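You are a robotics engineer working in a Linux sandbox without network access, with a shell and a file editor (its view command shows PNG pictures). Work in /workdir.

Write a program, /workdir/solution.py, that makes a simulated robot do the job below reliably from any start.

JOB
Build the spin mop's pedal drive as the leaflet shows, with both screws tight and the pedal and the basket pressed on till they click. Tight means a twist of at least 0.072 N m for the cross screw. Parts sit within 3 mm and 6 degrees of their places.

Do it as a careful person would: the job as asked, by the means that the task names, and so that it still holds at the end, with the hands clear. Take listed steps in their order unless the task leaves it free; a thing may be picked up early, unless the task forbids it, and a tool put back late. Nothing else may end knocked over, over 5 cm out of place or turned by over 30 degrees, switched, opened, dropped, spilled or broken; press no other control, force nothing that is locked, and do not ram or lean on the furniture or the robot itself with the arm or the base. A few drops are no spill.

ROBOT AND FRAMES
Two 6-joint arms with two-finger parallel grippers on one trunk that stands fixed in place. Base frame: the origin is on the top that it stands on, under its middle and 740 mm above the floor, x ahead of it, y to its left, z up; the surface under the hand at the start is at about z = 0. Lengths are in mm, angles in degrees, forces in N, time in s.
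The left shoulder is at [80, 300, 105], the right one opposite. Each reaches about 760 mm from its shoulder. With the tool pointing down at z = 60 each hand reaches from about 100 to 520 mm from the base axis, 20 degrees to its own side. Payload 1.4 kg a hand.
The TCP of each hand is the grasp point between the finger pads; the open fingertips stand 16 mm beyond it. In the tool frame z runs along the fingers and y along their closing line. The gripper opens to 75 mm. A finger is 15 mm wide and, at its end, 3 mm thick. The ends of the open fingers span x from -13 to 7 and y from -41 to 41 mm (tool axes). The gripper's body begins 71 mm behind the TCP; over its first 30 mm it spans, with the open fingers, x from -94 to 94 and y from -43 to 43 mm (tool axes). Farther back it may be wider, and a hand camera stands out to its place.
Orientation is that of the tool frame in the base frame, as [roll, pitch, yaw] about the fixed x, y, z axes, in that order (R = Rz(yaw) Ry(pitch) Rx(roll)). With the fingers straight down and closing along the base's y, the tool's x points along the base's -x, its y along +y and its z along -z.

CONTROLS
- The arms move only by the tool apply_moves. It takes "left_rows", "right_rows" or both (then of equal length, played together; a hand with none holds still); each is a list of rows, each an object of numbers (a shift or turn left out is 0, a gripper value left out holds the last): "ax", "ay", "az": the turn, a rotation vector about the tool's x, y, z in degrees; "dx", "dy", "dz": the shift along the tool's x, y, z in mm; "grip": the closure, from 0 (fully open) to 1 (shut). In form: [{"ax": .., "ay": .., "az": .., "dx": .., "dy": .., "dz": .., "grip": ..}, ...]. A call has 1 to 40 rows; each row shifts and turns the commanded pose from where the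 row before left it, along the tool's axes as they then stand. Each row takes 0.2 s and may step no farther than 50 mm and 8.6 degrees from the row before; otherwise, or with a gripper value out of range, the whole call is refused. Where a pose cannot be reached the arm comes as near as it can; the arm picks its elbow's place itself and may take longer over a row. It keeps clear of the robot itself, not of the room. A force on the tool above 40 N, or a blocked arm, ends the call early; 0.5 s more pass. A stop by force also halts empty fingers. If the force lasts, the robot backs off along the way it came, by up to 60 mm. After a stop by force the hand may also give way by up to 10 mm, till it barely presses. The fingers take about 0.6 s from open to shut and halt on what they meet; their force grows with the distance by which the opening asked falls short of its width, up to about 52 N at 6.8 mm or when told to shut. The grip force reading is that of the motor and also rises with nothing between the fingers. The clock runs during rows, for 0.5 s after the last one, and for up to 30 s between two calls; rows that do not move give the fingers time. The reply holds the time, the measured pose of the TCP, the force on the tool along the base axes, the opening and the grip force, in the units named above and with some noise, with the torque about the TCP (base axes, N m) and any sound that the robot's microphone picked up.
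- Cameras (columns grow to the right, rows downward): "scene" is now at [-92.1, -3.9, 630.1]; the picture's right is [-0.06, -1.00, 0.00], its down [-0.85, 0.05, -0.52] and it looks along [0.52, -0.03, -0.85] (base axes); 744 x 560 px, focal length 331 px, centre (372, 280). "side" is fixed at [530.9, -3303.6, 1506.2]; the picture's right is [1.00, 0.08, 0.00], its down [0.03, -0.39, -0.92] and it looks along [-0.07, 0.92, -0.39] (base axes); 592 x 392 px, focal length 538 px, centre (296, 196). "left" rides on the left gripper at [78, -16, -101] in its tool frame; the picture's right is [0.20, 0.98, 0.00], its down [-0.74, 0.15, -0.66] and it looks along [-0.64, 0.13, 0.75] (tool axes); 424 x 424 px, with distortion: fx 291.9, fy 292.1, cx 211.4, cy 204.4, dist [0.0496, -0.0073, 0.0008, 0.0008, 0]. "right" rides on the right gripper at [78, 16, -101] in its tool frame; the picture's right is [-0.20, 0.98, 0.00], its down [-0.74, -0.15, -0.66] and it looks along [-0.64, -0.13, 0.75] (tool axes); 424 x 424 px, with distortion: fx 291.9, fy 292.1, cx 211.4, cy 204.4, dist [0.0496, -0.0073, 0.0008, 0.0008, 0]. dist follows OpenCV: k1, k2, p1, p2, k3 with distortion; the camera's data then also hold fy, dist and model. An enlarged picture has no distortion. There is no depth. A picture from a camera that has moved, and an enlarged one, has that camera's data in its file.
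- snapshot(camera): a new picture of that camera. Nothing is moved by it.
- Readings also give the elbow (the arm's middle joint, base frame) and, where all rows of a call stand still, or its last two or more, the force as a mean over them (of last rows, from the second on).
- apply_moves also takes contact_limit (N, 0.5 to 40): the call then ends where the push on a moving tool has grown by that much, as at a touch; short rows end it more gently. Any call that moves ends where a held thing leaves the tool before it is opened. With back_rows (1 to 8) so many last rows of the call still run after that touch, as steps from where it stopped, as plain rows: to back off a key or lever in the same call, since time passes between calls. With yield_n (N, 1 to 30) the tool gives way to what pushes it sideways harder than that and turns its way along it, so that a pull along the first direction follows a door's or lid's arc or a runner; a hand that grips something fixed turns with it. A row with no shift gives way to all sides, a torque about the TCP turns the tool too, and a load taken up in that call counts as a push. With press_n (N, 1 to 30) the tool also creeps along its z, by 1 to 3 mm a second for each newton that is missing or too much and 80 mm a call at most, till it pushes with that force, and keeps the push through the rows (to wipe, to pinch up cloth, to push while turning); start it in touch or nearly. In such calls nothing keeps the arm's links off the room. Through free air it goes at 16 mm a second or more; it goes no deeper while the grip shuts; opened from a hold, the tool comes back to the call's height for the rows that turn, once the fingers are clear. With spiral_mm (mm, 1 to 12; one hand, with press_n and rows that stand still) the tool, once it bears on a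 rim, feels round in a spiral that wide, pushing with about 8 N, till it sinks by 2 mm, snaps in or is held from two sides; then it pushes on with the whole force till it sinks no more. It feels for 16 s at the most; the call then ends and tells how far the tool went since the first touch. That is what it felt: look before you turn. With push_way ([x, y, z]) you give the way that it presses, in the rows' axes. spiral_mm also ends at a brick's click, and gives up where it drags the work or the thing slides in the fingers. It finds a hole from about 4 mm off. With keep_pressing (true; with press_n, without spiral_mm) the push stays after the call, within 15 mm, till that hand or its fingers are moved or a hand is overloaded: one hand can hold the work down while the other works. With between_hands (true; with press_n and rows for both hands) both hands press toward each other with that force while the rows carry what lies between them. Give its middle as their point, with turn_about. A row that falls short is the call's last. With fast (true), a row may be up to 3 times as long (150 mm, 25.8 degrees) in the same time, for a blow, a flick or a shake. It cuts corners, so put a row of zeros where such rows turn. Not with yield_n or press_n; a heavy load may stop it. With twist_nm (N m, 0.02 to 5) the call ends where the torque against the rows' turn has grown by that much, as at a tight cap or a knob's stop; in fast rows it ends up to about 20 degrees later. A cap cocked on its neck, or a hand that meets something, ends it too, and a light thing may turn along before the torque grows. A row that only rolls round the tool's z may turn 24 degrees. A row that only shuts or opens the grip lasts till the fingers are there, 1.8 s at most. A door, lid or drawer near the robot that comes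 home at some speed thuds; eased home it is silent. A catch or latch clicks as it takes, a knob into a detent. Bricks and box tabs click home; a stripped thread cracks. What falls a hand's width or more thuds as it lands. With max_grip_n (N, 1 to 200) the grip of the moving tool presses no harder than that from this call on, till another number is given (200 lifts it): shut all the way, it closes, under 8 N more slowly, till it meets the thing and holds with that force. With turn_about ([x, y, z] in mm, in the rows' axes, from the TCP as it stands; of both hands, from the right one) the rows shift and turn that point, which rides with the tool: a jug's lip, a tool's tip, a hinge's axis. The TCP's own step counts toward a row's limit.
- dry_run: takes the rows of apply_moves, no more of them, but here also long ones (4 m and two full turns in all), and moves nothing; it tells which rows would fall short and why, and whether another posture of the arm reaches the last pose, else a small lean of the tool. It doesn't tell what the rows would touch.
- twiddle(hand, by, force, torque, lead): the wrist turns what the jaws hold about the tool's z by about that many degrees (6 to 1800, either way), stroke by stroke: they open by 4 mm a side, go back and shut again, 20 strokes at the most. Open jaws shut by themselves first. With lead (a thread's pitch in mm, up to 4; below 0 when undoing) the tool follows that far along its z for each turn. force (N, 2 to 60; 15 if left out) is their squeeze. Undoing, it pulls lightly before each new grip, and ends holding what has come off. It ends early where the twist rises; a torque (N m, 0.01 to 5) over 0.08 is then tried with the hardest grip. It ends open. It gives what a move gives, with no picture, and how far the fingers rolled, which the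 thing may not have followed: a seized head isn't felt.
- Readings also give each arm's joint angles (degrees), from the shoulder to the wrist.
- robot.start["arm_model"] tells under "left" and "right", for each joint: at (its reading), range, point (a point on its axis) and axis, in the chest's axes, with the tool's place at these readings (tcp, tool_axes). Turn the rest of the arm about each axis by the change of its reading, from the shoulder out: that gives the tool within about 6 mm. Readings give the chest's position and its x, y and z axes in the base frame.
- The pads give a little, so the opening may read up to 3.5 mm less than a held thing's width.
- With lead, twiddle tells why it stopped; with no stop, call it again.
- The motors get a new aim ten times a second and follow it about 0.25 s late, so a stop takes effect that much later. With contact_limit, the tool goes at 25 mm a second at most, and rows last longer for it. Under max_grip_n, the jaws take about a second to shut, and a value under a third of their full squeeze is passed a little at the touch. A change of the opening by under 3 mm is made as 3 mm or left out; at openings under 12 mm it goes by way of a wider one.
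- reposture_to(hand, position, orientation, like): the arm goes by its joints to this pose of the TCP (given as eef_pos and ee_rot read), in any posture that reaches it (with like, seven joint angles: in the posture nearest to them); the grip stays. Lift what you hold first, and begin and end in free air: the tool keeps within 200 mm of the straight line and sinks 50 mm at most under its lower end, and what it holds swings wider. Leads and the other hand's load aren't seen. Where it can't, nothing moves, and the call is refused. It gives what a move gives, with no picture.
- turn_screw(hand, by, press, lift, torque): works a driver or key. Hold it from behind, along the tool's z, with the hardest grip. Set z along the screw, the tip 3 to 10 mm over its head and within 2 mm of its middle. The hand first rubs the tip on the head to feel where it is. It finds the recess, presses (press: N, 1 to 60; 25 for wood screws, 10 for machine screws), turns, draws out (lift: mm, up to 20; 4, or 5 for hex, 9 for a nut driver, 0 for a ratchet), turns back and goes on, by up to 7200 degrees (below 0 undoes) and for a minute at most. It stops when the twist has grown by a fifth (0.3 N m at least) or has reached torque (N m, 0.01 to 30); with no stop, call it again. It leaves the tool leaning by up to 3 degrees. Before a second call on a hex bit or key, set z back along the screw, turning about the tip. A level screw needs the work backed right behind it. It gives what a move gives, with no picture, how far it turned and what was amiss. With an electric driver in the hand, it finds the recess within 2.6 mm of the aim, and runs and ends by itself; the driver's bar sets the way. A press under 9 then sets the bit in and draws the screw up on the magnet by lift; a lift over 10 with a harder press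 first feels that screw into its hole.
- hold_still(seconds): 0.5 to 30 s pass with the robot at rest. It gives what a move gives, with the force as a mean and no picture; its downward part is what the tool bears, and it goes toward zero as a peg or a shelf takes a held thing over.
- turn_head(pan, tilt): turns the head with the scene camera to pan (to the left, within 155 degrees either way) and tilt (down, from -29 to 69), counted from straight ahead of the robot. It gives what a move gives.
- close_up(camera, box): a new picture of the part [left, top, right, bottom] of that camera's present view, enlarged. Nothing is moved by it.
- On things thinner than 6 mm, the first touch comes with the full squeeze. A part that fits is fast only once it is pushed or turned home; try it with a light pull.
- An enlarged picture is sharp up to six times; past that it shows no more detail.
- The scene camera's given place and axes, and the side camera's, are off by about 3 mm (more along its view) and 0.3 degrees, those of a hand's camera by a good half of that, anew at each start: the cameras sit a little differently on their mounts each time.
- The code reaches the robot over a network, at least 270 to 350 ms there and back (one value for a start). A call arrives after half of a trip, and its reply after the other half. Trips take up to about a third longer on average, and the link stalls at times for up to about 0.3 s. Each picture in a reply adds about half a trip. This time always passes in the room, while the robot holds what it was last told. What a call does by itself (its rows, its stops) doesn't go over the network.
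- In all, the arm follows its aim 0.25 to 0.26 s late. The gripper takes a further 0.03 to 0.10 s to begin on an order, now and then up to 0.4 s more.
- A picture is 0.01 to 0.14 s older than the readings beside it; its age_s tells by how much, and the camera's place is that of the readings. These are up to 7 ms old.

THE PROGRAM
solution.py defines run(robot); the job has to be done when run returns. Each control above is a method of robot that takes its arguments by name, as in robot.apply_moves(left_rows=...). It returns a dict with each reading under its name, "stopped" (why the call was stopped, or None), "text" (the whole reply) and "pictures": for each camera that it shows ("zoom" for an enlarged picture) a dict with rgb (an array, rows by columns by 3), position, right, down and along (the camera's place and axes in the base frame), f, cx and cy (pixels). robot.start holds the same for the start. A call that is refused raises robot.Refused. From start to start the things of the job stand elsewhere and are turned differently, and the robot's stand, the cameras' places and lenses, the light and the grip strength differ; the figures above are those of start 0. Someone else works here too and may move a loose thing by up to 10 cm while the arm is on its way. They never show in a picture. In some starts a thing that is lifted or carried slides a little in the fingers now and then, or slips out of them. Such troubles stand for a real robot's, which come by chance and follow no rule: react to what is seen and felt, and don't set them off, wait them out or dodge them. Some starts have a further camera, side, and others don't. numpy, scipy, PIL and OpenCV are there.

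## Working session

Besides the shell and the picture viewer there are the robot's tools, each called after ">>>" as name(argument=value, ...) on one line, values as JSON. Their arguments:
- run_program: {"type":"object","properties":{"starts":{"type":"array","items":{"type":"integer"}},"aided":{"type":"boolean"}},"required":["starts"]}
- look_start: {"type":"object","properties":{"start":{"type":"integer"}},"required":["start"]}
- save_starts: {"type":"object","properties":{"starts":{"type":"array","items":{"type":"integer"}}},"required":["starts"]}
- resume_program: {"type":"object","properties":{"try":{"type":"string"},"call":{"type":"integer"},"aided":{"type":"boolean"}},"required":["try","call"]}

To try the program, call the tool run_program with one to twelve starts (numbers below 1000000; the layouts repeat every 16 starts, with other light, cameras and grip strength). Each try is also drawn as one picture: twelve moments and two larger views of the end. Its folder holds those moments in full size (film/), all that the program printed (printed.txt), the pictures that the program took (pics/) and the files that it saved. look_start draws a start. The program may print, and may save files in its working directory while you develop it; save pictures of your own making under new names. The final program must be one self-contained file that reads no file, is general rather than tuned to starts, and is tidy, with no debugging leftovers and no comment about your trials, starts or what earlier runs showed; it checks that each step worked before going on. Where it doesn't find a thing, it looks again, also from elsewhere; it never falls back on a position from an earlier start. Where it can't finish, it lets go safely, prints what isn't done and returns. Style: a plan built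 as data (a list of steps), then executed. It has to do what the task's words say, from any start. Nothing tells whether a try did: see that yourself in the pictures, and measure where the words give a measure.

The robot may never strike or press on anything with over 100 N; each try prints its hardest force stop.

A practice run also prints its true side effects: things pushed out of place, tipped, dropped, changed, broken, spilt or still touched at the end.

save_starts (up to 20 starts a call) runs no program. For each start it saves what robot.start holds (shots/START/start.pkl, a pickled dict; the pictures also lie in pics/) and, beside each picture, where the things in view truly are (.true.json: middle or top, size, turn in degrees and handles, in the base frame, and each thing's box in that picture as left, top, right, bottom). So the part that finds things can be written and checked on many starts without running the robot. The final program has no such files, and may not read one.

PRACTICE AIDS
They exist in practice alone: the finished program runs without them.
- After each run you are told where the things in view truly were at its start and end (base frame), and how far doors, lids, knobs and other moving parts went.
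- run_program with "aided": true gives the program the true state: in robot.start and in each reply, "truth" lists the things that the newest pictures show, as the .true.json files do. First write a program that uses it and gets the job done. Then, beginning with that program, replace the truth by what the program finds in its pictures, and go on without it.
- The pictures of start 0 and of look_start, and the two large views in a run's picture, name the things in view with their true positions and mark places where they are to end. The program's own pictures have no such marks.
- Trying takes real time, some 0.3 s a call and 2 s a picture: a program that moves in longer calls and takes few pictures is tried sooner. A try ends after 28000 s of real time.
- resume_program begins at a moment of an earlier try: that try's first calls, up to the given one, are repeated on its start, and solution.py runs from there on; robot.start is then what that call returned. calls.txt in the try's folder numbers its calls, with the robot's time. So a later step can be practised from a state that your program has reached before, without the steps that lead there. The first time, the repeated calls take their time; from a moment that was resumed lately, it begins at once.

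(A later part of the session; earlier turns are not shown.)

```bash
cd /workdir && cat src/i_bench.py src/j_move.py
```

```text
# ---------------------------------------------------------------- knowing where things are

@dataclass(eq=False)
class Thing:
    """'place' is its pose on the table, or in its parent (a thing or a hand) while it rides on that; None while it is not known."""
    name: str
    kind: Kind
    place: np.ndarray = None
    parent: object = None
    spot: int = None
    tried: list = field(default_factory=list)

    @property
    def root(self):
        """The thing that bears it, or it itself."""
        return self.parent.root if isinstance(self.parent, Thing) else self

    @property
    def pose(self):
        return self.place if self.parent is None else self.parent.pose @ self.place

    @property
    def middle(self):
        return carry(self.pose, self.kind.shape.centre)

    def turned(self, axis, most, step=2.0):
        """Its pose, and those turned about an axis through its middle by up to 'most' degrees either way."""
        angles = radians(np.arange(0, most + 0.1, step))
        turns = pose(Rotation.from_rotvec(np.outer(np.r_[angles, -angles[1:]], axis)).as_matrix())
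        return pose(at=self.middle) @ turns @ pose(at=-self.middle) @ self.pose

    def put(self, place, parent=None):
        self.place, self.parent, self.spot = place, parent, None


def peaks(image, most, floor):
    """The rows and columns of an image's highest local maxima."""
    found = np.argwhere((image == cv2.dilate(image, np.ones((9, 9), np.uint8))) & (image > floor))
    return found[np.argsort(-image[tuple(found.T)])][:most]


def paint(mask, view, points):
    """Fills the outline that the points have in the view."""
    ahead = carry(inv(view.pose), points)
    ahead = ahead[ahead[:, 2] > 10]
    if len(ahead) > 2:
        cv2.fillConvexPoly(mask, cv2.convexHull(view.pixel(ahead).clip(-2e4, 2e4).round().astype(np.int32)), 1)


class Bench:
    """The robot's arms and cameras, and what they have found out about the things on the table."""
    GOOD = 0.6

    def __init__(self, robot):
        self.robot, self.model, self.clutter = robot, Calibration(robot.start), Clutter()
        self.arms = {hand: Arm(robot, hand, self.model) for hand in SIDES}
        self.lenses = {name: View(robot.start["pictures"][name], np.eye(4)) for name in ("scene", *SIDES)}
        table = kinds()
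        self.things = {name: Thing(name, table[name.rstrip(" 12")]) for name in (
            "leaflet", "housing", "cover", "basket", "white gear", "yellow gear", "spindle", "bar", "pedal", "screwdriver",
            "block", "rest", "spring", "screw 1", "screw 2")}
        self.things["spring"].put(shift(z=SPRING_ON_REST), self.things["rest"])

    def known(self, *but):
        return [thing for thing in self.things.values() if thing.place is not None and thing.root.place is not None and thing not in but]

    def obstacles(self, arm, *but, parked=True):
        """What is in the way of an arm, with the other arm folded up or where it now is."""
        other = next(a for a in self.arms.values() if a is not arm)
        frames = self.model.frames(other.hand, FOLDED) if parked else other.frames
        centres, radii = arm_balls(frames)
        balls = gripper_balls(other.hand, other.width)[-21:]
        placed = [(thing.kind.blocks, thing.pose) for thing in self.known(arm.load, *but)] + [(KEEP_OUT, np.eye(4))]
        return Obstacles(placed, (np.r_[centres, carry(frames[-1], np.r_[balls[:, :3], [[-8, 0, -10], [-30, 0, -45]]])],
                                  np.r_[radii, balls[:, 3], 45, 55]), self.clutter)

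    # ------------------------------------------------------------ taking pictures

    def camera(self, name):
        arm = self.arms.get(name)
        return self.model.camera(name, arm.q, arm.slack) if arm else self.model.camera(name)

    def viewed(self, name, picture):
        where = self.camera(name)
        clouds = [cloud for hand, arm in self.arms.items() if hand != name for cloud in arm_outlines(arm.frames, hand, arm.width)]
        clouds += [solid.corners for solid in MAST]
        return View(picture, where, self.lenses[name].white, [carry(inv(where), cloud) for cloud in clouds], name)

    def zoomed(self, name, corner, size):
        box = np.r_[corner, corner + size].round(2).tolist()
        return self.robot.close_up(camera=name, box=box)["pictures"]["zoom"]

    def picture(self, name, centre=None, radius=None):
        """A view of a ball around this centre, as near as the camera has it, or all that the camera sees."""
        lens = self.lenses[name]
        size, middle = lens.size.astype(float), lens.size / 2
        if centre is not None:
            local = carry(inv(self.camera(name)), centre)
            spread = 2 * radius * lens.f * norm(local) / max(local[2], 30) ** 2
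            size, middle = size * np.clip(spread / size.min(), 1 / 6, 1), lens.pixel(local)
        return self.viewed(name, self.zoomed(name, np.clip(middle - size / 2, 0, lens.size - size), size))

    def overview(self):
        """The scene camera's whole view, at twice the size."""
        half = self.lenses["scene"].size / 2
        tiles = [[self.zoomed("scene", half * [i, j], half) for i in (0, 1)] for j in (0, 1)]
        return self.viewed("scene", dict(tiles[0][0], rgb=np.vstack([np.hstack([t["rgb"] for t in row]) for row in tiles])))

    def hiding(self, view, thing, at):
        """The shapes that may stand between the camera and a thing near this point."""
        eye, others = view.pose[:3, 3], []
        way = unit(at - eye)
        for other in self.known(thing):
            along = (other.middle - eye) @ way
            aside = norm(other.middle - eye - along * way)
            if aside < other.kind.shape.radius + thing.kind.shape.radius and along < norm(at - eye) + 100:
                others.append((other.kind.shape, other.pose))
        arm = self.arms.get(view.camera)
        return others + ([(fingers(arm.width), arm.pose)] if arm else [])

    # ------------------------------------------------------------ looking at things whose place is roughly known

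    def fitted(self, view, thing, starts, reach, spread):
        held = isinstance(thing.parent, Arm)
        others = self.hiding(view, thing, carry(starts[0], thing.kind.shape.centre))
        axes = thing.parent.pose[:3, :3] if thing.parent else np.eye(3)
        return locate(view, thing.kind.shape, starts, reach, spread, others, axes, level=not held)

    def best_twin(self, thing, found):
        """The best of the fits that are whole teeth apart."""
        kind, others = thing.kind, self.hiding(found.view, thing, carry(found.pose, thing.kind.shape.centre))
        twins = [fit(found.view, kind.shape, found.pose @ spin(k * kind.period / kind.twins), doubt(0.3, 0.5), 0, others)
                 for k in range(1, kind.twins)]
        return max([found] + twins, key=lambda f: f.edges)

    def note(self, thing, found):
        """Takes in a fit of a thing that rests on the table."""
        frame = levelled(found.pose @ inv(thing.kind.lie))
        if thing.spot is None or np.abs(to_twist(inv(self.model.spot(thing.spot)) @ frame) * [1, 1, 0, 0, 0, 50]).max() > self.error(found.view.camera):
            thing.spot = self.model.new_spot(frame, 20)
        covariance = found.covariance(thing.kind.shape)
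        arm = self.arms.get(found.view.camera)
        q, slack = (arm.q, arm.slack) if arm else (np.zeros(6), np.zeros(6))
        thing.place = self.model.add(Sighting(found.view.camera, q, slack, found.local, covariance, thing.spot, thing.kind.lie))
        found.view.pose = self.camera(found.view.camera)
        for other in self.known(thing):
            if other.spot is not None:
                other.place = self.model.spot(other.spot) @ other.kind.lie

    def error(self, camera):
        """How far off, in mm, a thing may seem to this camera, by how well it is calibrated."""
        postures = len({tuple(s.q.round(1)) for s in self.model.sightings if s.camera == camera})
        return 5 if camera == "scene" else (45, 22, 14, 10, 7)[min(postures, 4)]

    def sight(self, camera, thing, reach=8, view=None):
        """Looks at a thing where it should rest on the table. Tells whether it is there."""
        view = view or self.picture(camera, thing.middle, thing.kind.shape.radius + reach + 4)
        spread = doubt(max(2, reach / 3), [0.12 * reach + 0.5] * 2 + [3])
        found = self.fitted(view, thing, thing.turned(UP, 0.25 * reach), reach, spread)
        if self.GOOD / 2 < found.merit < 0.75:
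            found = max(found, self.fitted(view, thing, [found.pose], 2, spread), key=lambda f: f.merit)
        if found.merit > self.GOOD and found.share > 0.2:
            self.note(thing, found)
        return found.merit > self.GOOD

    def sight_rider(self, view, thing, starts, reach, spread):
        """Looks at a thing that is held or lies on another one, and takes over its pose there. Tells whether it is there."""
        found = self.fitted(view, thing, starts, reach, spread)
        if found.merit > self.GOOD:
            shape, start = thing.kind.shape, min(starts, key=lambda T: norm(to_twist(inv(T) @ found.pose) * [1, 1, 1, 50, 50, 50]))
            prior = np.linalg.inv(stiffness_of(shape, start, spread, thing.parent.pose[:3, :3]))
            step = prior @ np.linalg.solve(prior + found.covariance(shape), to_twist(inv(start) @ found.pose))
            thing.place = inv(thing.parent.pose) @ start @ from_twist(step)
        return found.merit > self.GOOD

    def find_mount(self, arm):
        """Finds where the hand's camera sits, from how it sees the fingers."""
        view = self.picture(arm.hand, arm.pose[:3, 3], arm.width / 2 + 22)
        found = locate(view, fingers(arm.width), [arm.pose], 6, doubt(3, 0.1), level=False)
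        if found.outline > 0.3:
            eye = inv(found.local)[:3, 3]
            self.model.add_mount(arm.hand, eye + FINGERS_SEEM_NEARER * unit(eye))

    # ------------------------------------------------------------ searching

    def silhouettes(self, view, *but):
        mask = np.zeros(view.raw.shape[:2], np.uint8)
        for thing in self.known(*but):
            for block in thing.kind.blocks[:1 if thing.name == "leaflet" else None]:
                paint(mask, view, carry(thing.pose, block.corners))
        return cv2.dilate(mask, np.ones((2 * int(view.f / 130) + 1,) * 2, np.uint8))

    def find_leaflet(self, view):
        """Finds the leaflet by its three rows of four teal pictures, and then by its outline."""
        teal = blurred((view.tinted("teal") > 0.25).astype(np.float32), view.f / 70)
        inside = [(x, 0, z) for x in (-150, -50, 50, 150) for z in (48, 135, 210)]
        outside = [(x, 0, z) for x in (-150, -50, 50, 150) for z in (0, 275)] + [(x, 0, z) for x in (-225, 225) for z in (48, 135, 210)]
        x, y, yaw = (grid.ravel() for grid in np.mgrid[200:900:16, -700:700:16, -1.6:1.6:0.1])
        poses = flat(x, y, yaw + np.arctan2(y, x) - pi / 2)
        column, row = view.project(carry(poses @ CARD, inside + outside)).clip(0, view.size - 1).astype(int).T
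        best = poses[np.argmax(teal[row[:12], column[:12]].mean(0) - teal[row[12:], column[12:]].mean(0))]
        leaflet = self.things["leaflet"]
        found = self.fitted(view, leaflet, [best @ spin(angle) for angle in radians([0, -3, 3, -6, 6])], 15, doubt([9, 9, 1], [0.3, 0.3, 3]))
        leaflet.put(levelled(found.pose if found.merit > 0.4 else best))

    def table_top(self, view, grid):
        """Which points of a level grid the view shows on the table: within the hull of the grey ground before the wall."""
        pixels = view.project(grid)
        seen = view.shows(pixels) & (carry(inv(self.things["leaflet"].pose), grid)[..., 1] < 100)
        grey = cv2.erode((seen & (sample(view.strange, pixels) == 0)).astype(np.uint8), np.ones((5, 5)))
        _, labels, stats, _ = cv2.connectedComponentsWithStats(grey)
        hull, areas = np.zeros_like(grey), stats[:, cv2.CC_STAT_AREA] * (np.arange(len(stats)) > 0)
        if areas.any():
            cv2.fillConvexPoly(hull, cv2.convexHull(cv2.findNonZero((areas > 0.2 * areas.max())[labels].astype(np.uint8))), 1)
        return seen & (hull > 0)

    def candidates(self, view, thing):
        """Places where the view shows a patch of about the thing's colour and size."""
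        shape = thing.kind.shape
        cell = max(1.5, shape.radius / 12)
        x, y = np.mgrid[-120:900:cell, -800:800:cell]
        grid = np.dstack([x, y, np.full(x.shape, carry(thing.kind.lie, shape.centre)[2])])
        pixels = view.project(grid)
        usable = self.table_top(view, grid) & (sample(self.silhouettes(view, thing), pixels) == 0)
        patch = sample(view.tinted(shape.colour) if shape.colour else view.speckle, pixels)
        if thing.name == "basket":
            patch = np.maximum(patch - 0.35, sample(view.speckle, pixels))
        width = shape.radius / cell
        crowd = blurred(patch if shape.colour else np.maximum(patch, sample(view.strange, pixels)), 1.1 * width)
        lumps = blurred(patch * usable, 0.4 * width) - (0.8 if shape.colour else 1.5) * crowd
        return [grid[i, j] for i, j in peaks(lumps * usable, 6, 0.03)]

    def stands_out(self, found, shape):
        """How much more the fitted outline of a metal thing is marked inside than the ground around it."""
        view, inside = found.view, np.zeros(found.view.raw.shape[:2], np.uint8)
        paint(inside, view, carry(found.pose, shape.corners))
        apart = cv2.distanceTransform(1 - inside, cv2.DIST_L2, 3) * found.local[2, 3] / view.f
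        marks = norm(np.dstack(slopes(blurred(view.rgb, 1.0))), axis=2) / (view.rgb.mean(2) + 0.1) > 0.04 + 2 * view.grain
        return marks[inside > 0].mean() - 3 * (marks | (view.strange > 0))[(apart > 2.5) & (apart < 6)].mean()

    def search(self, view, thing):
        """Looks for a thing all over the view, and at the likely places closely. Tells whether it was found."""
        kind, metal = thing.kind, thing.kind.shape.colour is None
        turns = spin(np.linspace(0, kind.period, int(kind.period / radians(15 if metal else 5)) + 1, endpoint=False))
        centre = carry(kind.lie, kind.shape.centre) * [1, 1, 0]
        for point in self.candidates(view, thing):
            rough = self.fitted(view, thing, shift(*point[:2]) @ turns @ pose(at=-centre) @ kind.lie, 0.4 * kind.shape.radius,
                                doubt([4, 4, 1], [0.4, 0.4, 4]))
            if rough.merit < (0.4 if metal else kind.least - 0.17):
                continue
            middle = carry(rough.pose, kind.shape.centre)
            near = self.picture(view.camera, middle, 1.3 * kind.shape.radius + 10)
            starts = shift(*middle) @ (turns if metal else turns[:1]) @ shift(*-middle) @ rough.pose
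            thing.put(rough.pose)
            found = self.fitted(near, thing, starts, 4, doubt([3, 3, 1.5], [0.6, 0.6, 4]))
            if found.share > 0.4 and found.merit > kind.least and (not metal or found.merit + self.stands_out(found, kind.shape) > 1.25):
                thing.put(found.pose)
                self.note(thing, self.best_twin(thing, found))
                return True
            thing.put(None)
        return False

    def has_gone(self, view, thing):
        """Whether the thing's place is in plain view, and it is not there."""
        shown = Edges(view, thing.kind.shape, thing.pose, self.hiding(view, thing, thing.middle)).share
        return shown > 0.35 and not self.sight(view.camera, thing, 6)

    def survey(self, view):
        """Checks the loose things that the view should show, searches for the missing ones and maps the rest."""
        if self.things["leaflet"].place is None:
            self.find_leaflet(view)
        loose = [thing for thing in self.things.values() if not thing.parent and thing.name != "leaflet"]
        for thing in loose:
            if thing.place is not None and self.has_gone(view, thing):
                thing.put(None)
        for thing in loose:
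            if thing.place is None:
                self.search(view, thing)
        self.clutter.update(view, view.strange, self.silhouettes(view))


# ---------------------------------------------------------------- finding ways for the arms

PAST_FINGERS = spin(radians(-17), 0)


def strain(q):
    """How ill postures suit fine work; infinite where they cannot be had."""
    margin, cramped = degrees(leeway(q)), np.maximum(-q[..., 1] - 0.1, 0) * 4
    return np.where(margin > 2.5, 12 / np.maximum(margin, 1) + (q[..., 4] / 0.7) ** 2 + (q[..., 5] / 2.5) ** 2 + cramped ** 2, np.inf)


class Mover(Bench):
    """Takes the hands from place to place, clear of everything."""

    def __init__(self, robot):
        super().__init__(robot)
        self.dice, self.working = np.random.default_rng(0), "left"

    def room(self, arm, obstacles, q, width, load=None):
        """The least room, beyond what it needs, that any part of the arm and of its load has in these postures."""
        frames, balls = self.model.frames(arm.hand, q), gripper_balls(arm.hand, width)
        if load:
            balls = np.r_[balls, np.pad(carry(load.place, load.kind.hull), ((0, 0), (0, 2)))]
        centres, radii = arm_balls(frames)
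        points = np.concatenate([carry(frames[-1], balls[:, :3]), centres[..., 3:, :]], -2)
        return obstacles.room(points, np.r_[balls[:, 3] + balls[:, 4], radii[3:] + 12]).min(-1)

    def margin(self, arm):
        return 12 + self.error(arm.hand) / 2

    def threaded(self, arm, postures):
        """A path through these postures, in steps that start and end gently."""
        dense = np.concatenate([np.linspace(a, b, 25)[1:] for a, b in zip(postures, postures[1:])])
        dense = gaussian_filter1d(np.r_[[postures[0]] * 4, dense, [postures[-1]] * 4], 1.0, axis=0, mode="nearest")
        poses = self.model.frames(arm.hand, dense)[-1]
        steps = to_twist(inv(poses[:-1]) @ poses[1:])
        way = np.r_[0, np.cumsum(np.maximum(norm(steps[:, :3], axis=1) / 44, norm(steps[:, 3:], axis=1) / radians(7.5)))]
        speeds = next(v for v in (np.minimum(1, np.minimum(np.arange(n) + 1, n - np.arange(n)) / 4) for n in count(1)) if v.sum() >= way[-1])
        return np.array([np.interp(np.cumsum(speeds) / speeds.sum() * way[-1], way, joint) for joint in dense.T]).T

    def way_to(self, arm, goal, width):
        """The lowest path to a posture that keeps a margin, which shrinks near its ends; None if every path is blocked."""
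        obstacles, margin = self.obstacles(arm, parked=False), self.margin(arm)
        ends = np.array([arm.q, goal])
        end_room = self.room(arm, obstacles, ends, width, arm.load)
        end_places = self.model.frames(arm.hand, ends)[-1][:, :3, 3]
        lifts = [ends - radians([0, angle, 0, -angle / 3, 0, 0]) for angle in (0, 7, 14, 24)]
        tucks = [lifts[2] + share * (FOLDED - lifts[2]) * [0, 1, 1, 1, 1, 0] for share in (0.35, 0.7, 1)]
        choices = [[ends[0], *vias, ends[1]] for vias in lifts] + [[ends[0], lifts[2][0], *vias, lifts[2][1], ends[1]] for vias in tucks]
        choices += [[ends[0], *vias, ends[1]] for vias in tucks]
        vias = lifts[2] + self.dice.uniform(0, 1, (40, 1, 1)) * (tucks[2] - lifts[2]) + self.dice.normal(0, 0.25, (40, 1, 6))
        choices += [[ends[0], lifts[1][0], 0.7 * a + 0.3 * b, 0.3 * a + 0.7 * b, lifts[1][1], ends[1]] for a, b in vias]
        best, most = None, -np.inf
        for postures in choices:
            path = self.threaded(arm, [ends[0], *np.clip(postures[1:-1], LOWEST + 0.03, HIGHEST - 0.03), ends[1]])
            if leeway(path).min() < 0:
                continue
            dense = np.r_[path, (path + np.r_[[arm.q], path[:-1]]) / 2]
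            away = norm(self.model.frames(arm.hand, dense)[-1][:, None, :3, 3] - end_places, axis=2)
            room = self.room(arm, obstacles, dense, width, arm.load)
            spare = (room - np.minimum(margin, (end_room + 0.15 * away - 1).min(1))).min()
            if spare >= 0:
                return path
            if spare > most and (room > np.minimum(margin / 3, (end_room + 0.03 * away - 3).min(1))).all():
                best, most = path, spare
        return best

    def travel(self, arm, goal, width=None):
        """Takes the arm to a posture, after the other one has made way."""
        if leeway(goal) < 0:
            raise Trouble(f"the {arm.hand} hand cannot reach that far")
        for other in self.arms.values():
            if other is not arm and np.abs(other.q - FOLDED)[:4].max() > 0.2:
                self.park(other)
        path = self.way_to(arm, goal, max(arm.width, width or 0))
        if path is None:
            raise Trouble(f"the {arm.hand} hand has no free way")
        self.working = arm.hand
        arm.follow(path, width)

    def park(self, arm, swing=0.0):
        goal = FOLDED + [swing, 0, 0, 0, 0, 0]
        if np.abs(arm.q - goal).max() > 0.03:
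            path = self.way_to(arm, goal, arm.width)
            if path is None:
                raise Trouble(f"the {arm.hand} arm cannot be folded up")
            arm.follow(path)

    def vantage(self, arm, point, distances, novelty=0.0):
        """A posture from which the hand's camera looks at the point; 'novelty' favours those that differ from earlier ones."""
        n = 1500
        out = point - self.model.foot(arm.hand)[:3, 3]
        heading, pitch, roll = (radians(self.dice.uniform(*span, n)) for span in ((-75, 75), (12, 62), (135, 225)))
        looks = turn(2, np.arctan2(out[1], out[0]) + heading - pi / 2) @ turn(0, pi + pitch) @ turn(2, roll)
        tools = pose(looks, point) @ shift(z=-self.dice.uniform(*distances, n)) @ PAST_FINGERS @ inv(self.model.mount(arm.hand))
        q = arm.joints_for(tools)
        q = q[(strain(q) < 3) & (lean_of(tools @ pose(DOWN)) < radians(40))][:300]
        q = q[self.room(arm, self.obstacles(arm), q, arm.width, arm.load) > self.margin(arm)] if len(q) else q
        if not len(q):
            raise Trouble(f"the {arm.hand} hand finds no place to look from")
        earlier = np.array([s.q for s in self.model.sightings if s.camera == arm.hand] or [arm.q])
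        return q[np.argmin(strain(q) - novelty * norm((q[:, None] - earlier) * [1, 1.5, 1.5, 1.5, 1.5, 0.7], axis=2).min(1))]

    def acquaint(self, arm):
        """Calibrates an arm by looking at the larger things from several postures."""
        foot = self.model.foot(arm.hand)[:3, 3]
        marks = [thing for thing in self.known() if not thing.parent and thing.kind.shape.colour and thing.kind.shape.radius > 25]
        large = sorted((thing for thing in marks if thing.name in ("housing", "cover")), key=lambda thing: norm(thing.middle - foot))
        large = [thing for thing in large if norm(thing.middle - foot) < 560] or large[:1]
        for k in range(7):
            if self.error(arm.hand) < 8:
                return
            target = large[k % len(large)]
            self.travel(arm, self.vantage(arm, target.middle, (210, 300), novelty=4.0 * (k > 0)), 30)
            self.find_mount(arm)
            view = self.picture(arm.hand)
            if self.sight(arm.hand, target, self.error(arm.hand), view):
                for thing in marks:
                    if thing is not target and norm(view.project(thing.middle) - view.centre) < 0.36 * view.size[0]:
                        self.sight(arm.hand, thing, 12, view)
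        raise Trouble(f"the {arm.hand} hand's camera does not make out the housing")

    def views(self):
        """Ever more views of the table: from the head with the arms swung aside, and then from the hands."""
        for swing in (0, -65, 50):
            for arm in self.arms.values():
                with suppress(Trouble):
                    self.park(arm, radians(swing) * SIDES[arm.hand])
            yield self.overview()
        for (far, bearing), arm in product(((260, 35), (420, 25), (420, -10), (230, -20), (400, -40), (190, 75), (200, -70)), self.arms.values()):
            with suppress(Trouble):
                point = carry(foot_of(arm.hand) @ spin(radians(bearing) * SIDES[arm.hand]), far * X)
                self.travel(arm, self.vantage(arm, point, (280, 340)), 0)
                yield self.picture(arm.hand)

    def take_stock(self, wanted):
        """Surveys the table for as long as a wanted thing is missing."""
        for view in self.views():
            self.survey(view)
            if all(thing.root.place is not None for thing in wanted):
                return
```

```bash
cd /workdir && cat src/k_hand.py src/l_hand.py
```

```text
# ---------------------------------------------------------------- choosing how to hold a thing

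@dataclass
class Hold:
    """A way to move a thing: the arm, the grasp, the tool's pose in the thing's frame and the thing's pose at the end."""
    cost: float
    arm: Arm = None
    grasp: Grasp = None
    tool: np.ndarray = None
    goal: np.ndarray = None


def cheapest(holds):
    return min(holds, key=lambda hold: hold.cost, default=Hold(np.inf))


def backed_off(thing, tools, height):
    """The tool's poses, drawn back along the fingers till their tips are so high over the thing."""
    top = carry(thing.pose, thing.kind.shape.corners)[:, 2].max()
    return tools @ shift(z=np.maximum(top + height - carry(tools, [PAD_X, 0, TIP])[..., 2], 0) / np.minimum(tools[..., 2, 2], -0.3))


def awkward(arm, tools, others):
    """The cost of working at these poses, from which the tool must also get to the other ones."""
    q = arm.joints_for(tools)
    return strain(q) + 0.3 * strain(arm.joints_for(others)) + 2 * lean_of(tools @ pose(DOWN)) ** 2 + np.fmax(q[..., 1] - 0.9, 0)


class Chooser(Mover):
    """Weighs the ways in which the hands could take a thing and set it down."""
    GAP, LET_GO, DETOUR = 5.0, 2.0, 4.0

    def crowded(self, arm, obstacles, tools, others, width):
        """The cost of having little room at these poses and on the way to the other ones."""
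        ends = arm.joints_for(tools), arm.joints_for(others)
        room = np.min([self.room(arm, obstacles, ends[0] + share * (ends[1] - ends[0]), width) for share in (0, 0.4, 1)], axis=0)
        return np.where(room > -7, np.exp(-np.maximum(room, -7) / 2.5), np.inf)

    def pick_costs(self, arm, thing, grasp):
        """The cost of each of the grasp's poses; those near one that has failed cost more."""
        tools = thing.pose @ grasp.poses
        looks = backed_off(thing, tools, 30)
        costs = awkward(arm, tools, looks)
        can = np.isfinite(costs)
        if can.any():
            costs[can] += self.crowded(arm, self.obstacles(arm, thing), tools[can], looks[can], grasp.width + 2 * self.GAP)
        for hand, tool in thing.tried:
            costs += 3 * (hand == arm.hand) * np.exp(-(norm(to_twist(inv(tool) @ tools)[:, 3:], axis=1) / 0.6) ** 2)
        return costs

    def best_hold(self, arm, thing, grasp, pick_costs, goals, lift):
        """The arm's cheapest way to take the thing and to let it down by 'lift' mm to one of the goals."""
        can, best = np.flatnonzero(np.isfinite(pick_costs)), Hold(np.inf)
        tools = goals[:, None] @ grasp.poses[can]
        costs = pick_costs[can] + awkward(arm, tools, raised(tools, lift))
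        order = np.argsort(costs, axis=None)[:min(np.isfinite(costs).sum(), 1500)]
        obstacles = self.obstacles(arm, thing)
        for first in range(0, len(order), 100):
            i, j = np.unravel_index(order[first:first + 100], costs.shape)
            if costs[i[0], j[0]] > best.cost:
                break
            total = costs[i, j] + self.crowded(arm, obstacles, tools[i, j], raised(tools[i, j], lift), grasp.width + 2 * self.LET_GO)
            k = np.argmin(total)
            if total[k] < best.cost:
                best = Hold(total[k], arm, grasp, grasp.poses[can[j[k]]], goals[i[k]])
        return best

    def choose_hold(self, thing, goals, lift, grasp):
        return cheapest(self.best_hold(arm, thing, grasp, self.pick_costs(arm, thing, grasp), goals, lift) for arm in self.arms.values())

    def free_spots(self, thing, turns):
        """Poses in which the thing could lie on the table clear of all else, and the room that it would have there."""
        cell, corner = 5.0, np.array([-100.0, -700.0])
        grid = np.dstack([np.dstack(np.indices((180, 280))) * cell + corner, np.full((180, 280), 20.0)])
        rooms = self.obstacles(self.arms["left"], thing).room(grid, 0, over_table=False)
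        lying = pose(at=-carry(thing.kind.lie, thing.kind.shape.centre) * [1, 1, 0]) @ thing.kind.lie
        x, y = (axis.ravel() for axis in np.mgrid[140:480:20, -440:441:20])
        spots = (shift(x, y)[:, None] @ spin(np.linspace(0, 2 * pi, turns, endpoint=False)) @ lying).reshape(-1, 4, 4)
        i, j = np.moveaxis(((carry(spots, thing.kind.footprint)[..., :2] - corner) / cell).round().astype(int), -1, 0)
        room = rooms[i, j].min(1)
        return spots[room > 22], room[room > 22]

    def choose_relay(self, thing, goals, lift, last):
        """The best hold for laying the thing down on the table somewhere, from where the grasp 'last' takes it to a goal."""
        spots, room = self.free_spots(thing, 4 if last.yaws is ANY_WAY else 18)
        some = self.dice.permutation(len(spots))[:1200]
        spots, room, start = spots[some], room[some], (thing.place, thing.parent, thing.spot)
        picks = {(arm, grasp): self.pick_costs(arm, thing, grasp) for arm in self.arms.values() for grasp in thing.kind.grasps}

        def costs_at_spots(arm, grasp, before):
            few = np.argsort(before)[:24]
            tools = spots[:, None] @ grasp.poses[few]
            return (awkward(arm, tools, raised(tools, 40)) + before[few]).min(1)

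        ends = goals[:, None] @ last.poses
        costs = np.min([costs_at_spots(*way, before) for way, before in picks.items()], axis=0) + np.exp(2 - room / 15)
        costs += np.min([costs_at_spots(arm, last, awkward(arm, ends, raised(ends, lift)).min(0)) for arm in self.arms.values()], axis=0)
        holds, tried, thing.tried = [], thing.tried, []
        for spot in spots[np.argsort(costs)[:min(20, np.isfinite(costs).sum())]]:
            holds.append(cheapest(self.best_hold(arm, thing, grasp, before, spot[None], 40) for (arm, grasp), before in picks.items()))
            thing.put(spot)
            holds[-1].cost += self.choose_hold(thing, goals, lift, last).cost + self.DETOUR
            thing.place, thing.parent, thing.spot = start
        thing.tried = tried
        return cheapest(holds)
# ---------------------------------------------------------------- taking and setting down

class Lost(Trouble):
    """A thing is not where it was thought to be."""

    def __init__(self, thing):
        super().__init__(f"the {thing.name} is not where it was seen")
        self.thing = thing


class Handler(Chooser):
    """Picks things up and brings them somewhere."""
    IN_HAND, ASTRAY = doubt([1.2, 0.5, 1.0], [1.5, 3, 3]), doubt([2, 2, 2], 4)

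    def in_sight(self, arm, thing, tool):
        """The share of the thing's edges that the hand's camera would have in sight with the tool at this pose."""
        lens = self.lenses[arm.hand]
        lens.pose = tool @ self.model.mount(arm.hand)
        others = [(fingers(arm.width), tool)] + ([(arm.load.kind.shape, tool @ arm.load.place)] if arm.load else [])
        others += [(rider.kind.shape, rider.pose) for rider in self.known(thing) if rider.root is thing]
        return Edges(lens, thing.kind.shape, thing.pose, others, 100).share

    def peephole(self, arm, thing, tool):
        """A posture near this pose of the tool from which the camera sees the thing past the load."""
        angles = np.arange(12) * pi / 6
        tools = np.concatenate([[tool]] + [shift(far * cos(angles), far * sin(angles), 4) @ tool for far in (40, 80, 120, 160)])
        q = arm.joints_for(tools)
        if self.in_sight(arm, thing, tool) > 0.25:
            return q[0]
        can = np.flatnonzero(np.isfinite(strain(q)))
        can = can[self.room(arm, self.obstacles(arm), q[can], arm.width, arm.load) > 6] if len(can) else can
        return q[max(can, default=0, key=lambda k: min(self.in_sight(arm, thing, tools[k]), 0.4) - norm(tools[k] - tool) / 1000)]

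    def see(self, arm, thing, reach):
        """Looks at a thing on the table, unless the fingers or their load hide it."""
        if self.in_sight(arm, thing, arm.pose) > 0.2 and not any(self.sight(arm.hand, thing, far) for far in (reach, 2 * reach + 6)):
            raise Lost(thing)

    def see_spring(self, view):
        """Finds how the spring lies on its rest, and how its coil is turned."""
        spring, rest = self.things["spring"], self.things["rest"]
        others, rolls = self.hiding(view, spring, spring.middle), radians(np.arange(0, 360, 24))
        starts = rest.pose @ shift(x=np.array([-1, 1])[:, None], z=SPRING_ON_REST) @ spin(rolls, 1)
        found = max((fit(view, spring_shape(), T, doubt([0.6, 0.2, 0.2], [0.5, 8, 1]), 0.6, others, rest.pose[:3, :3])
                     for T in starts.reshape(-1, 4, 4)), key=lambda f: f.merit)
        place = inv(rest.pose) @ found.pose
        say('spring', found.merit, place[:3, 3], degrees(np.arctan2(place[0, 2], place[2, 2])))
        if found.merit < 0.4:
            raise Lost(spring)
        spring.kind.shape, spring.place = spring_shape(np.arctan2(place[0, 2], place[2, 2])), shift(np.clip(place[0, 3], -1, 1), 0, SPRING_ON_REST)

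    def see_before_pick(self, arm, thing, reach):
        self.see(arm, thing.root, reach)
        if thing.parent:
            view = self.picture(arm.hand, thing.middle, thing.kind.shape.radius + 6)
            if thing.parent.name == "rest":
                self.see_spring(view)
            elif not self.sight_rider(view, thing, [thing.pose], 3, self.ASTRAY):
                raise Lost(thing)

    def see_load(self, arm):
        """Finds how the load sits in the fingers."""
        thing = arm.load
        for reach, spread in ((3, self.IN_HAND), (10, 4 * self.IN_HAND)):
            view = self.picture(arm.hand, thing.middle, thing.kind.shape.radius + reach + 3)
            if arm.grips and self.sight_rider(view, thing, [thing.pose], reach, spread):
                return
        if not arm.grips:
            raise Trouble(f"the {thing.name} has slipped from the fingers")

    def reach_for(self, thing, hold):
        """Brings the open fingers around the thing. Fingertips that are to be near the table feel their way down to it."""
        arm, grasp = hold.arm, hold.grasp
        pinch, width = carry(inv(hold.tool), grasp.centre), grasp.width + 2 * self.GAP
        self.acquaint(arm)
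        thing.tried.append((arm.hand, thing.pose @ hold.tool))
        if (thing.pose @ hold.tool)[2, 0] < -0.45:
            self.travel(arm, self.vantage(arm, thing.middle, (170, 220)), width)
            self.see_before_pick(arm, thing, 12)
        self.travel(arm, arm.joints_for(backed_off(thing, thing.pose @ hold.tool, 30)), width)
        self.see_before_pick(arm, thing, 12)
        arm.hover(thing.pose @ hold.tool, 14)
        self.see_before_pick(arm, thing, 4)
        target = thing.pose @ hold.tool
        arm.settle(target, pinch, within=0.6)
        short = arm.sink(raised(target, -6), pinch, 1.0) - 6 if isinstance(grasp, HeadGrasp) else arm.sink(target, pinch)
        arm.relax()
        say('pick short', short, 'miss', carry(inv(target) @ arm.pose, pinch) - pinch)

    def pick(self, thing, hold):
        arm, grasp = hold.arm, hold.grasp
        self.reach_for(thing, hold)
        arm.grasp = grasp
        arm.set_fingers(0, grasp.force)
        say('closed', arm.width)
        if not arm.grips:
            self.withdraw(arm, thing, self.GAP)
            raise Trouble(f"the fingers missed the {thing.name}")
        held = inv(arm.pose) @ thing.pose
        twist = to_twist(held @ hold.tool)[3:] * [0, 1, 0]
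        arm.load = thing
        thing.put(pose(at=carry(held, grasp.centre) * [1, 0, 1]) @ from_twist(np.r_[0, 0, 0, twist])
                  @ pose(at=-carry(inv(hold.tool), grasp.centre)) @ inv(hold.tool), arm)
        arm.line(raised(arm.pose, 25), 8)
        self.see_load(arm)

    def withdraw(self, arm, thing, gap):
        arm.relax()
        arm.set_fingers(arm.grasp.width + 2 * gap)
        arm.rise(12)
        arm.line(backed_off(thing, arm.pose, 25), 6)

    def let_go(self, arm, parent):
        thing, arm.load = arm.load, None
        thing.put(inv(parent.pose) @ thing.pose if parent else levelled(thing.pose @ inv(thing.kind.lie)) @ thing.kind.lie, parent)
        self.withdraw(arm, thing, self.LET_GO)

    def lay_down(self, arm, place):
        thing = arm.load
        self.travel(arm, arm.joints_for(raised(place, 40) @ inv(thing.place)))
        self.see_load(arm)
        arm.hover(place @ inv(thing.place), 9)
        arm.sink(raised(place, -3) @ inv(thing.place), thing.place[:3, 3], 1.0)
        self.let_go(arm, None)
        thing.tried.clear()
        self.see(arm, thing, 8)

    def put_aside(self, arm):
        """Lays the load on the handiest free place of the table."""
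        thing = arm.load
        spots, room = self.free_spots(thing, 18)
        tools = spots @ inv(thing.place)
        costs = awkward(arm, tools, raised(tools, 40)) + np.exp(2 - room / 15) + norm(spots[:, :3, 3] - thing.middle, axis=1) / 300
        few = np.argsort(costs)[:min(200, np.isfinite(costs).sum())]
        if not len(few):
            raise Trouble(f"there is no room to lay the {thing.name} down")
        costs = costs[few] + self.crowded(arm, self.obstacles(arm), tools[few], raised(tools[few], 40), arm.width + 2 * self.LET_GO)
        tried = list(thing.tried)
        self.lay_down(arm, spots[few[np.argmin(costs)]])
        thing.tried = tried

    def fetch(self, thing, goals, lift, grasp):
        """Takes the thing in a hand so that it can get to one of the goals, by way of the table if need be."""
        for _ in range(3):
            hold = self.choose_hold(thing, goals, lift, grasp)
            relay = self.choose_relay(thing, goals, lift, grasp) if hold.cost > 9 and thing.name != "spring" else Hold(np.inf)
            say(thing.name, 'direct', hold.cost, 'relay', relay.cost)
            if hold.cost < relay.cost:
                self.pick(thing, hold)
                return hold
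            if relay.arm is None:
                break
            self.pick(thing, relay)
            self.lay_down(relay.arm, relay.goal)
        raise Trouble(f"no hand can bring the {thing.name} to its place")
```

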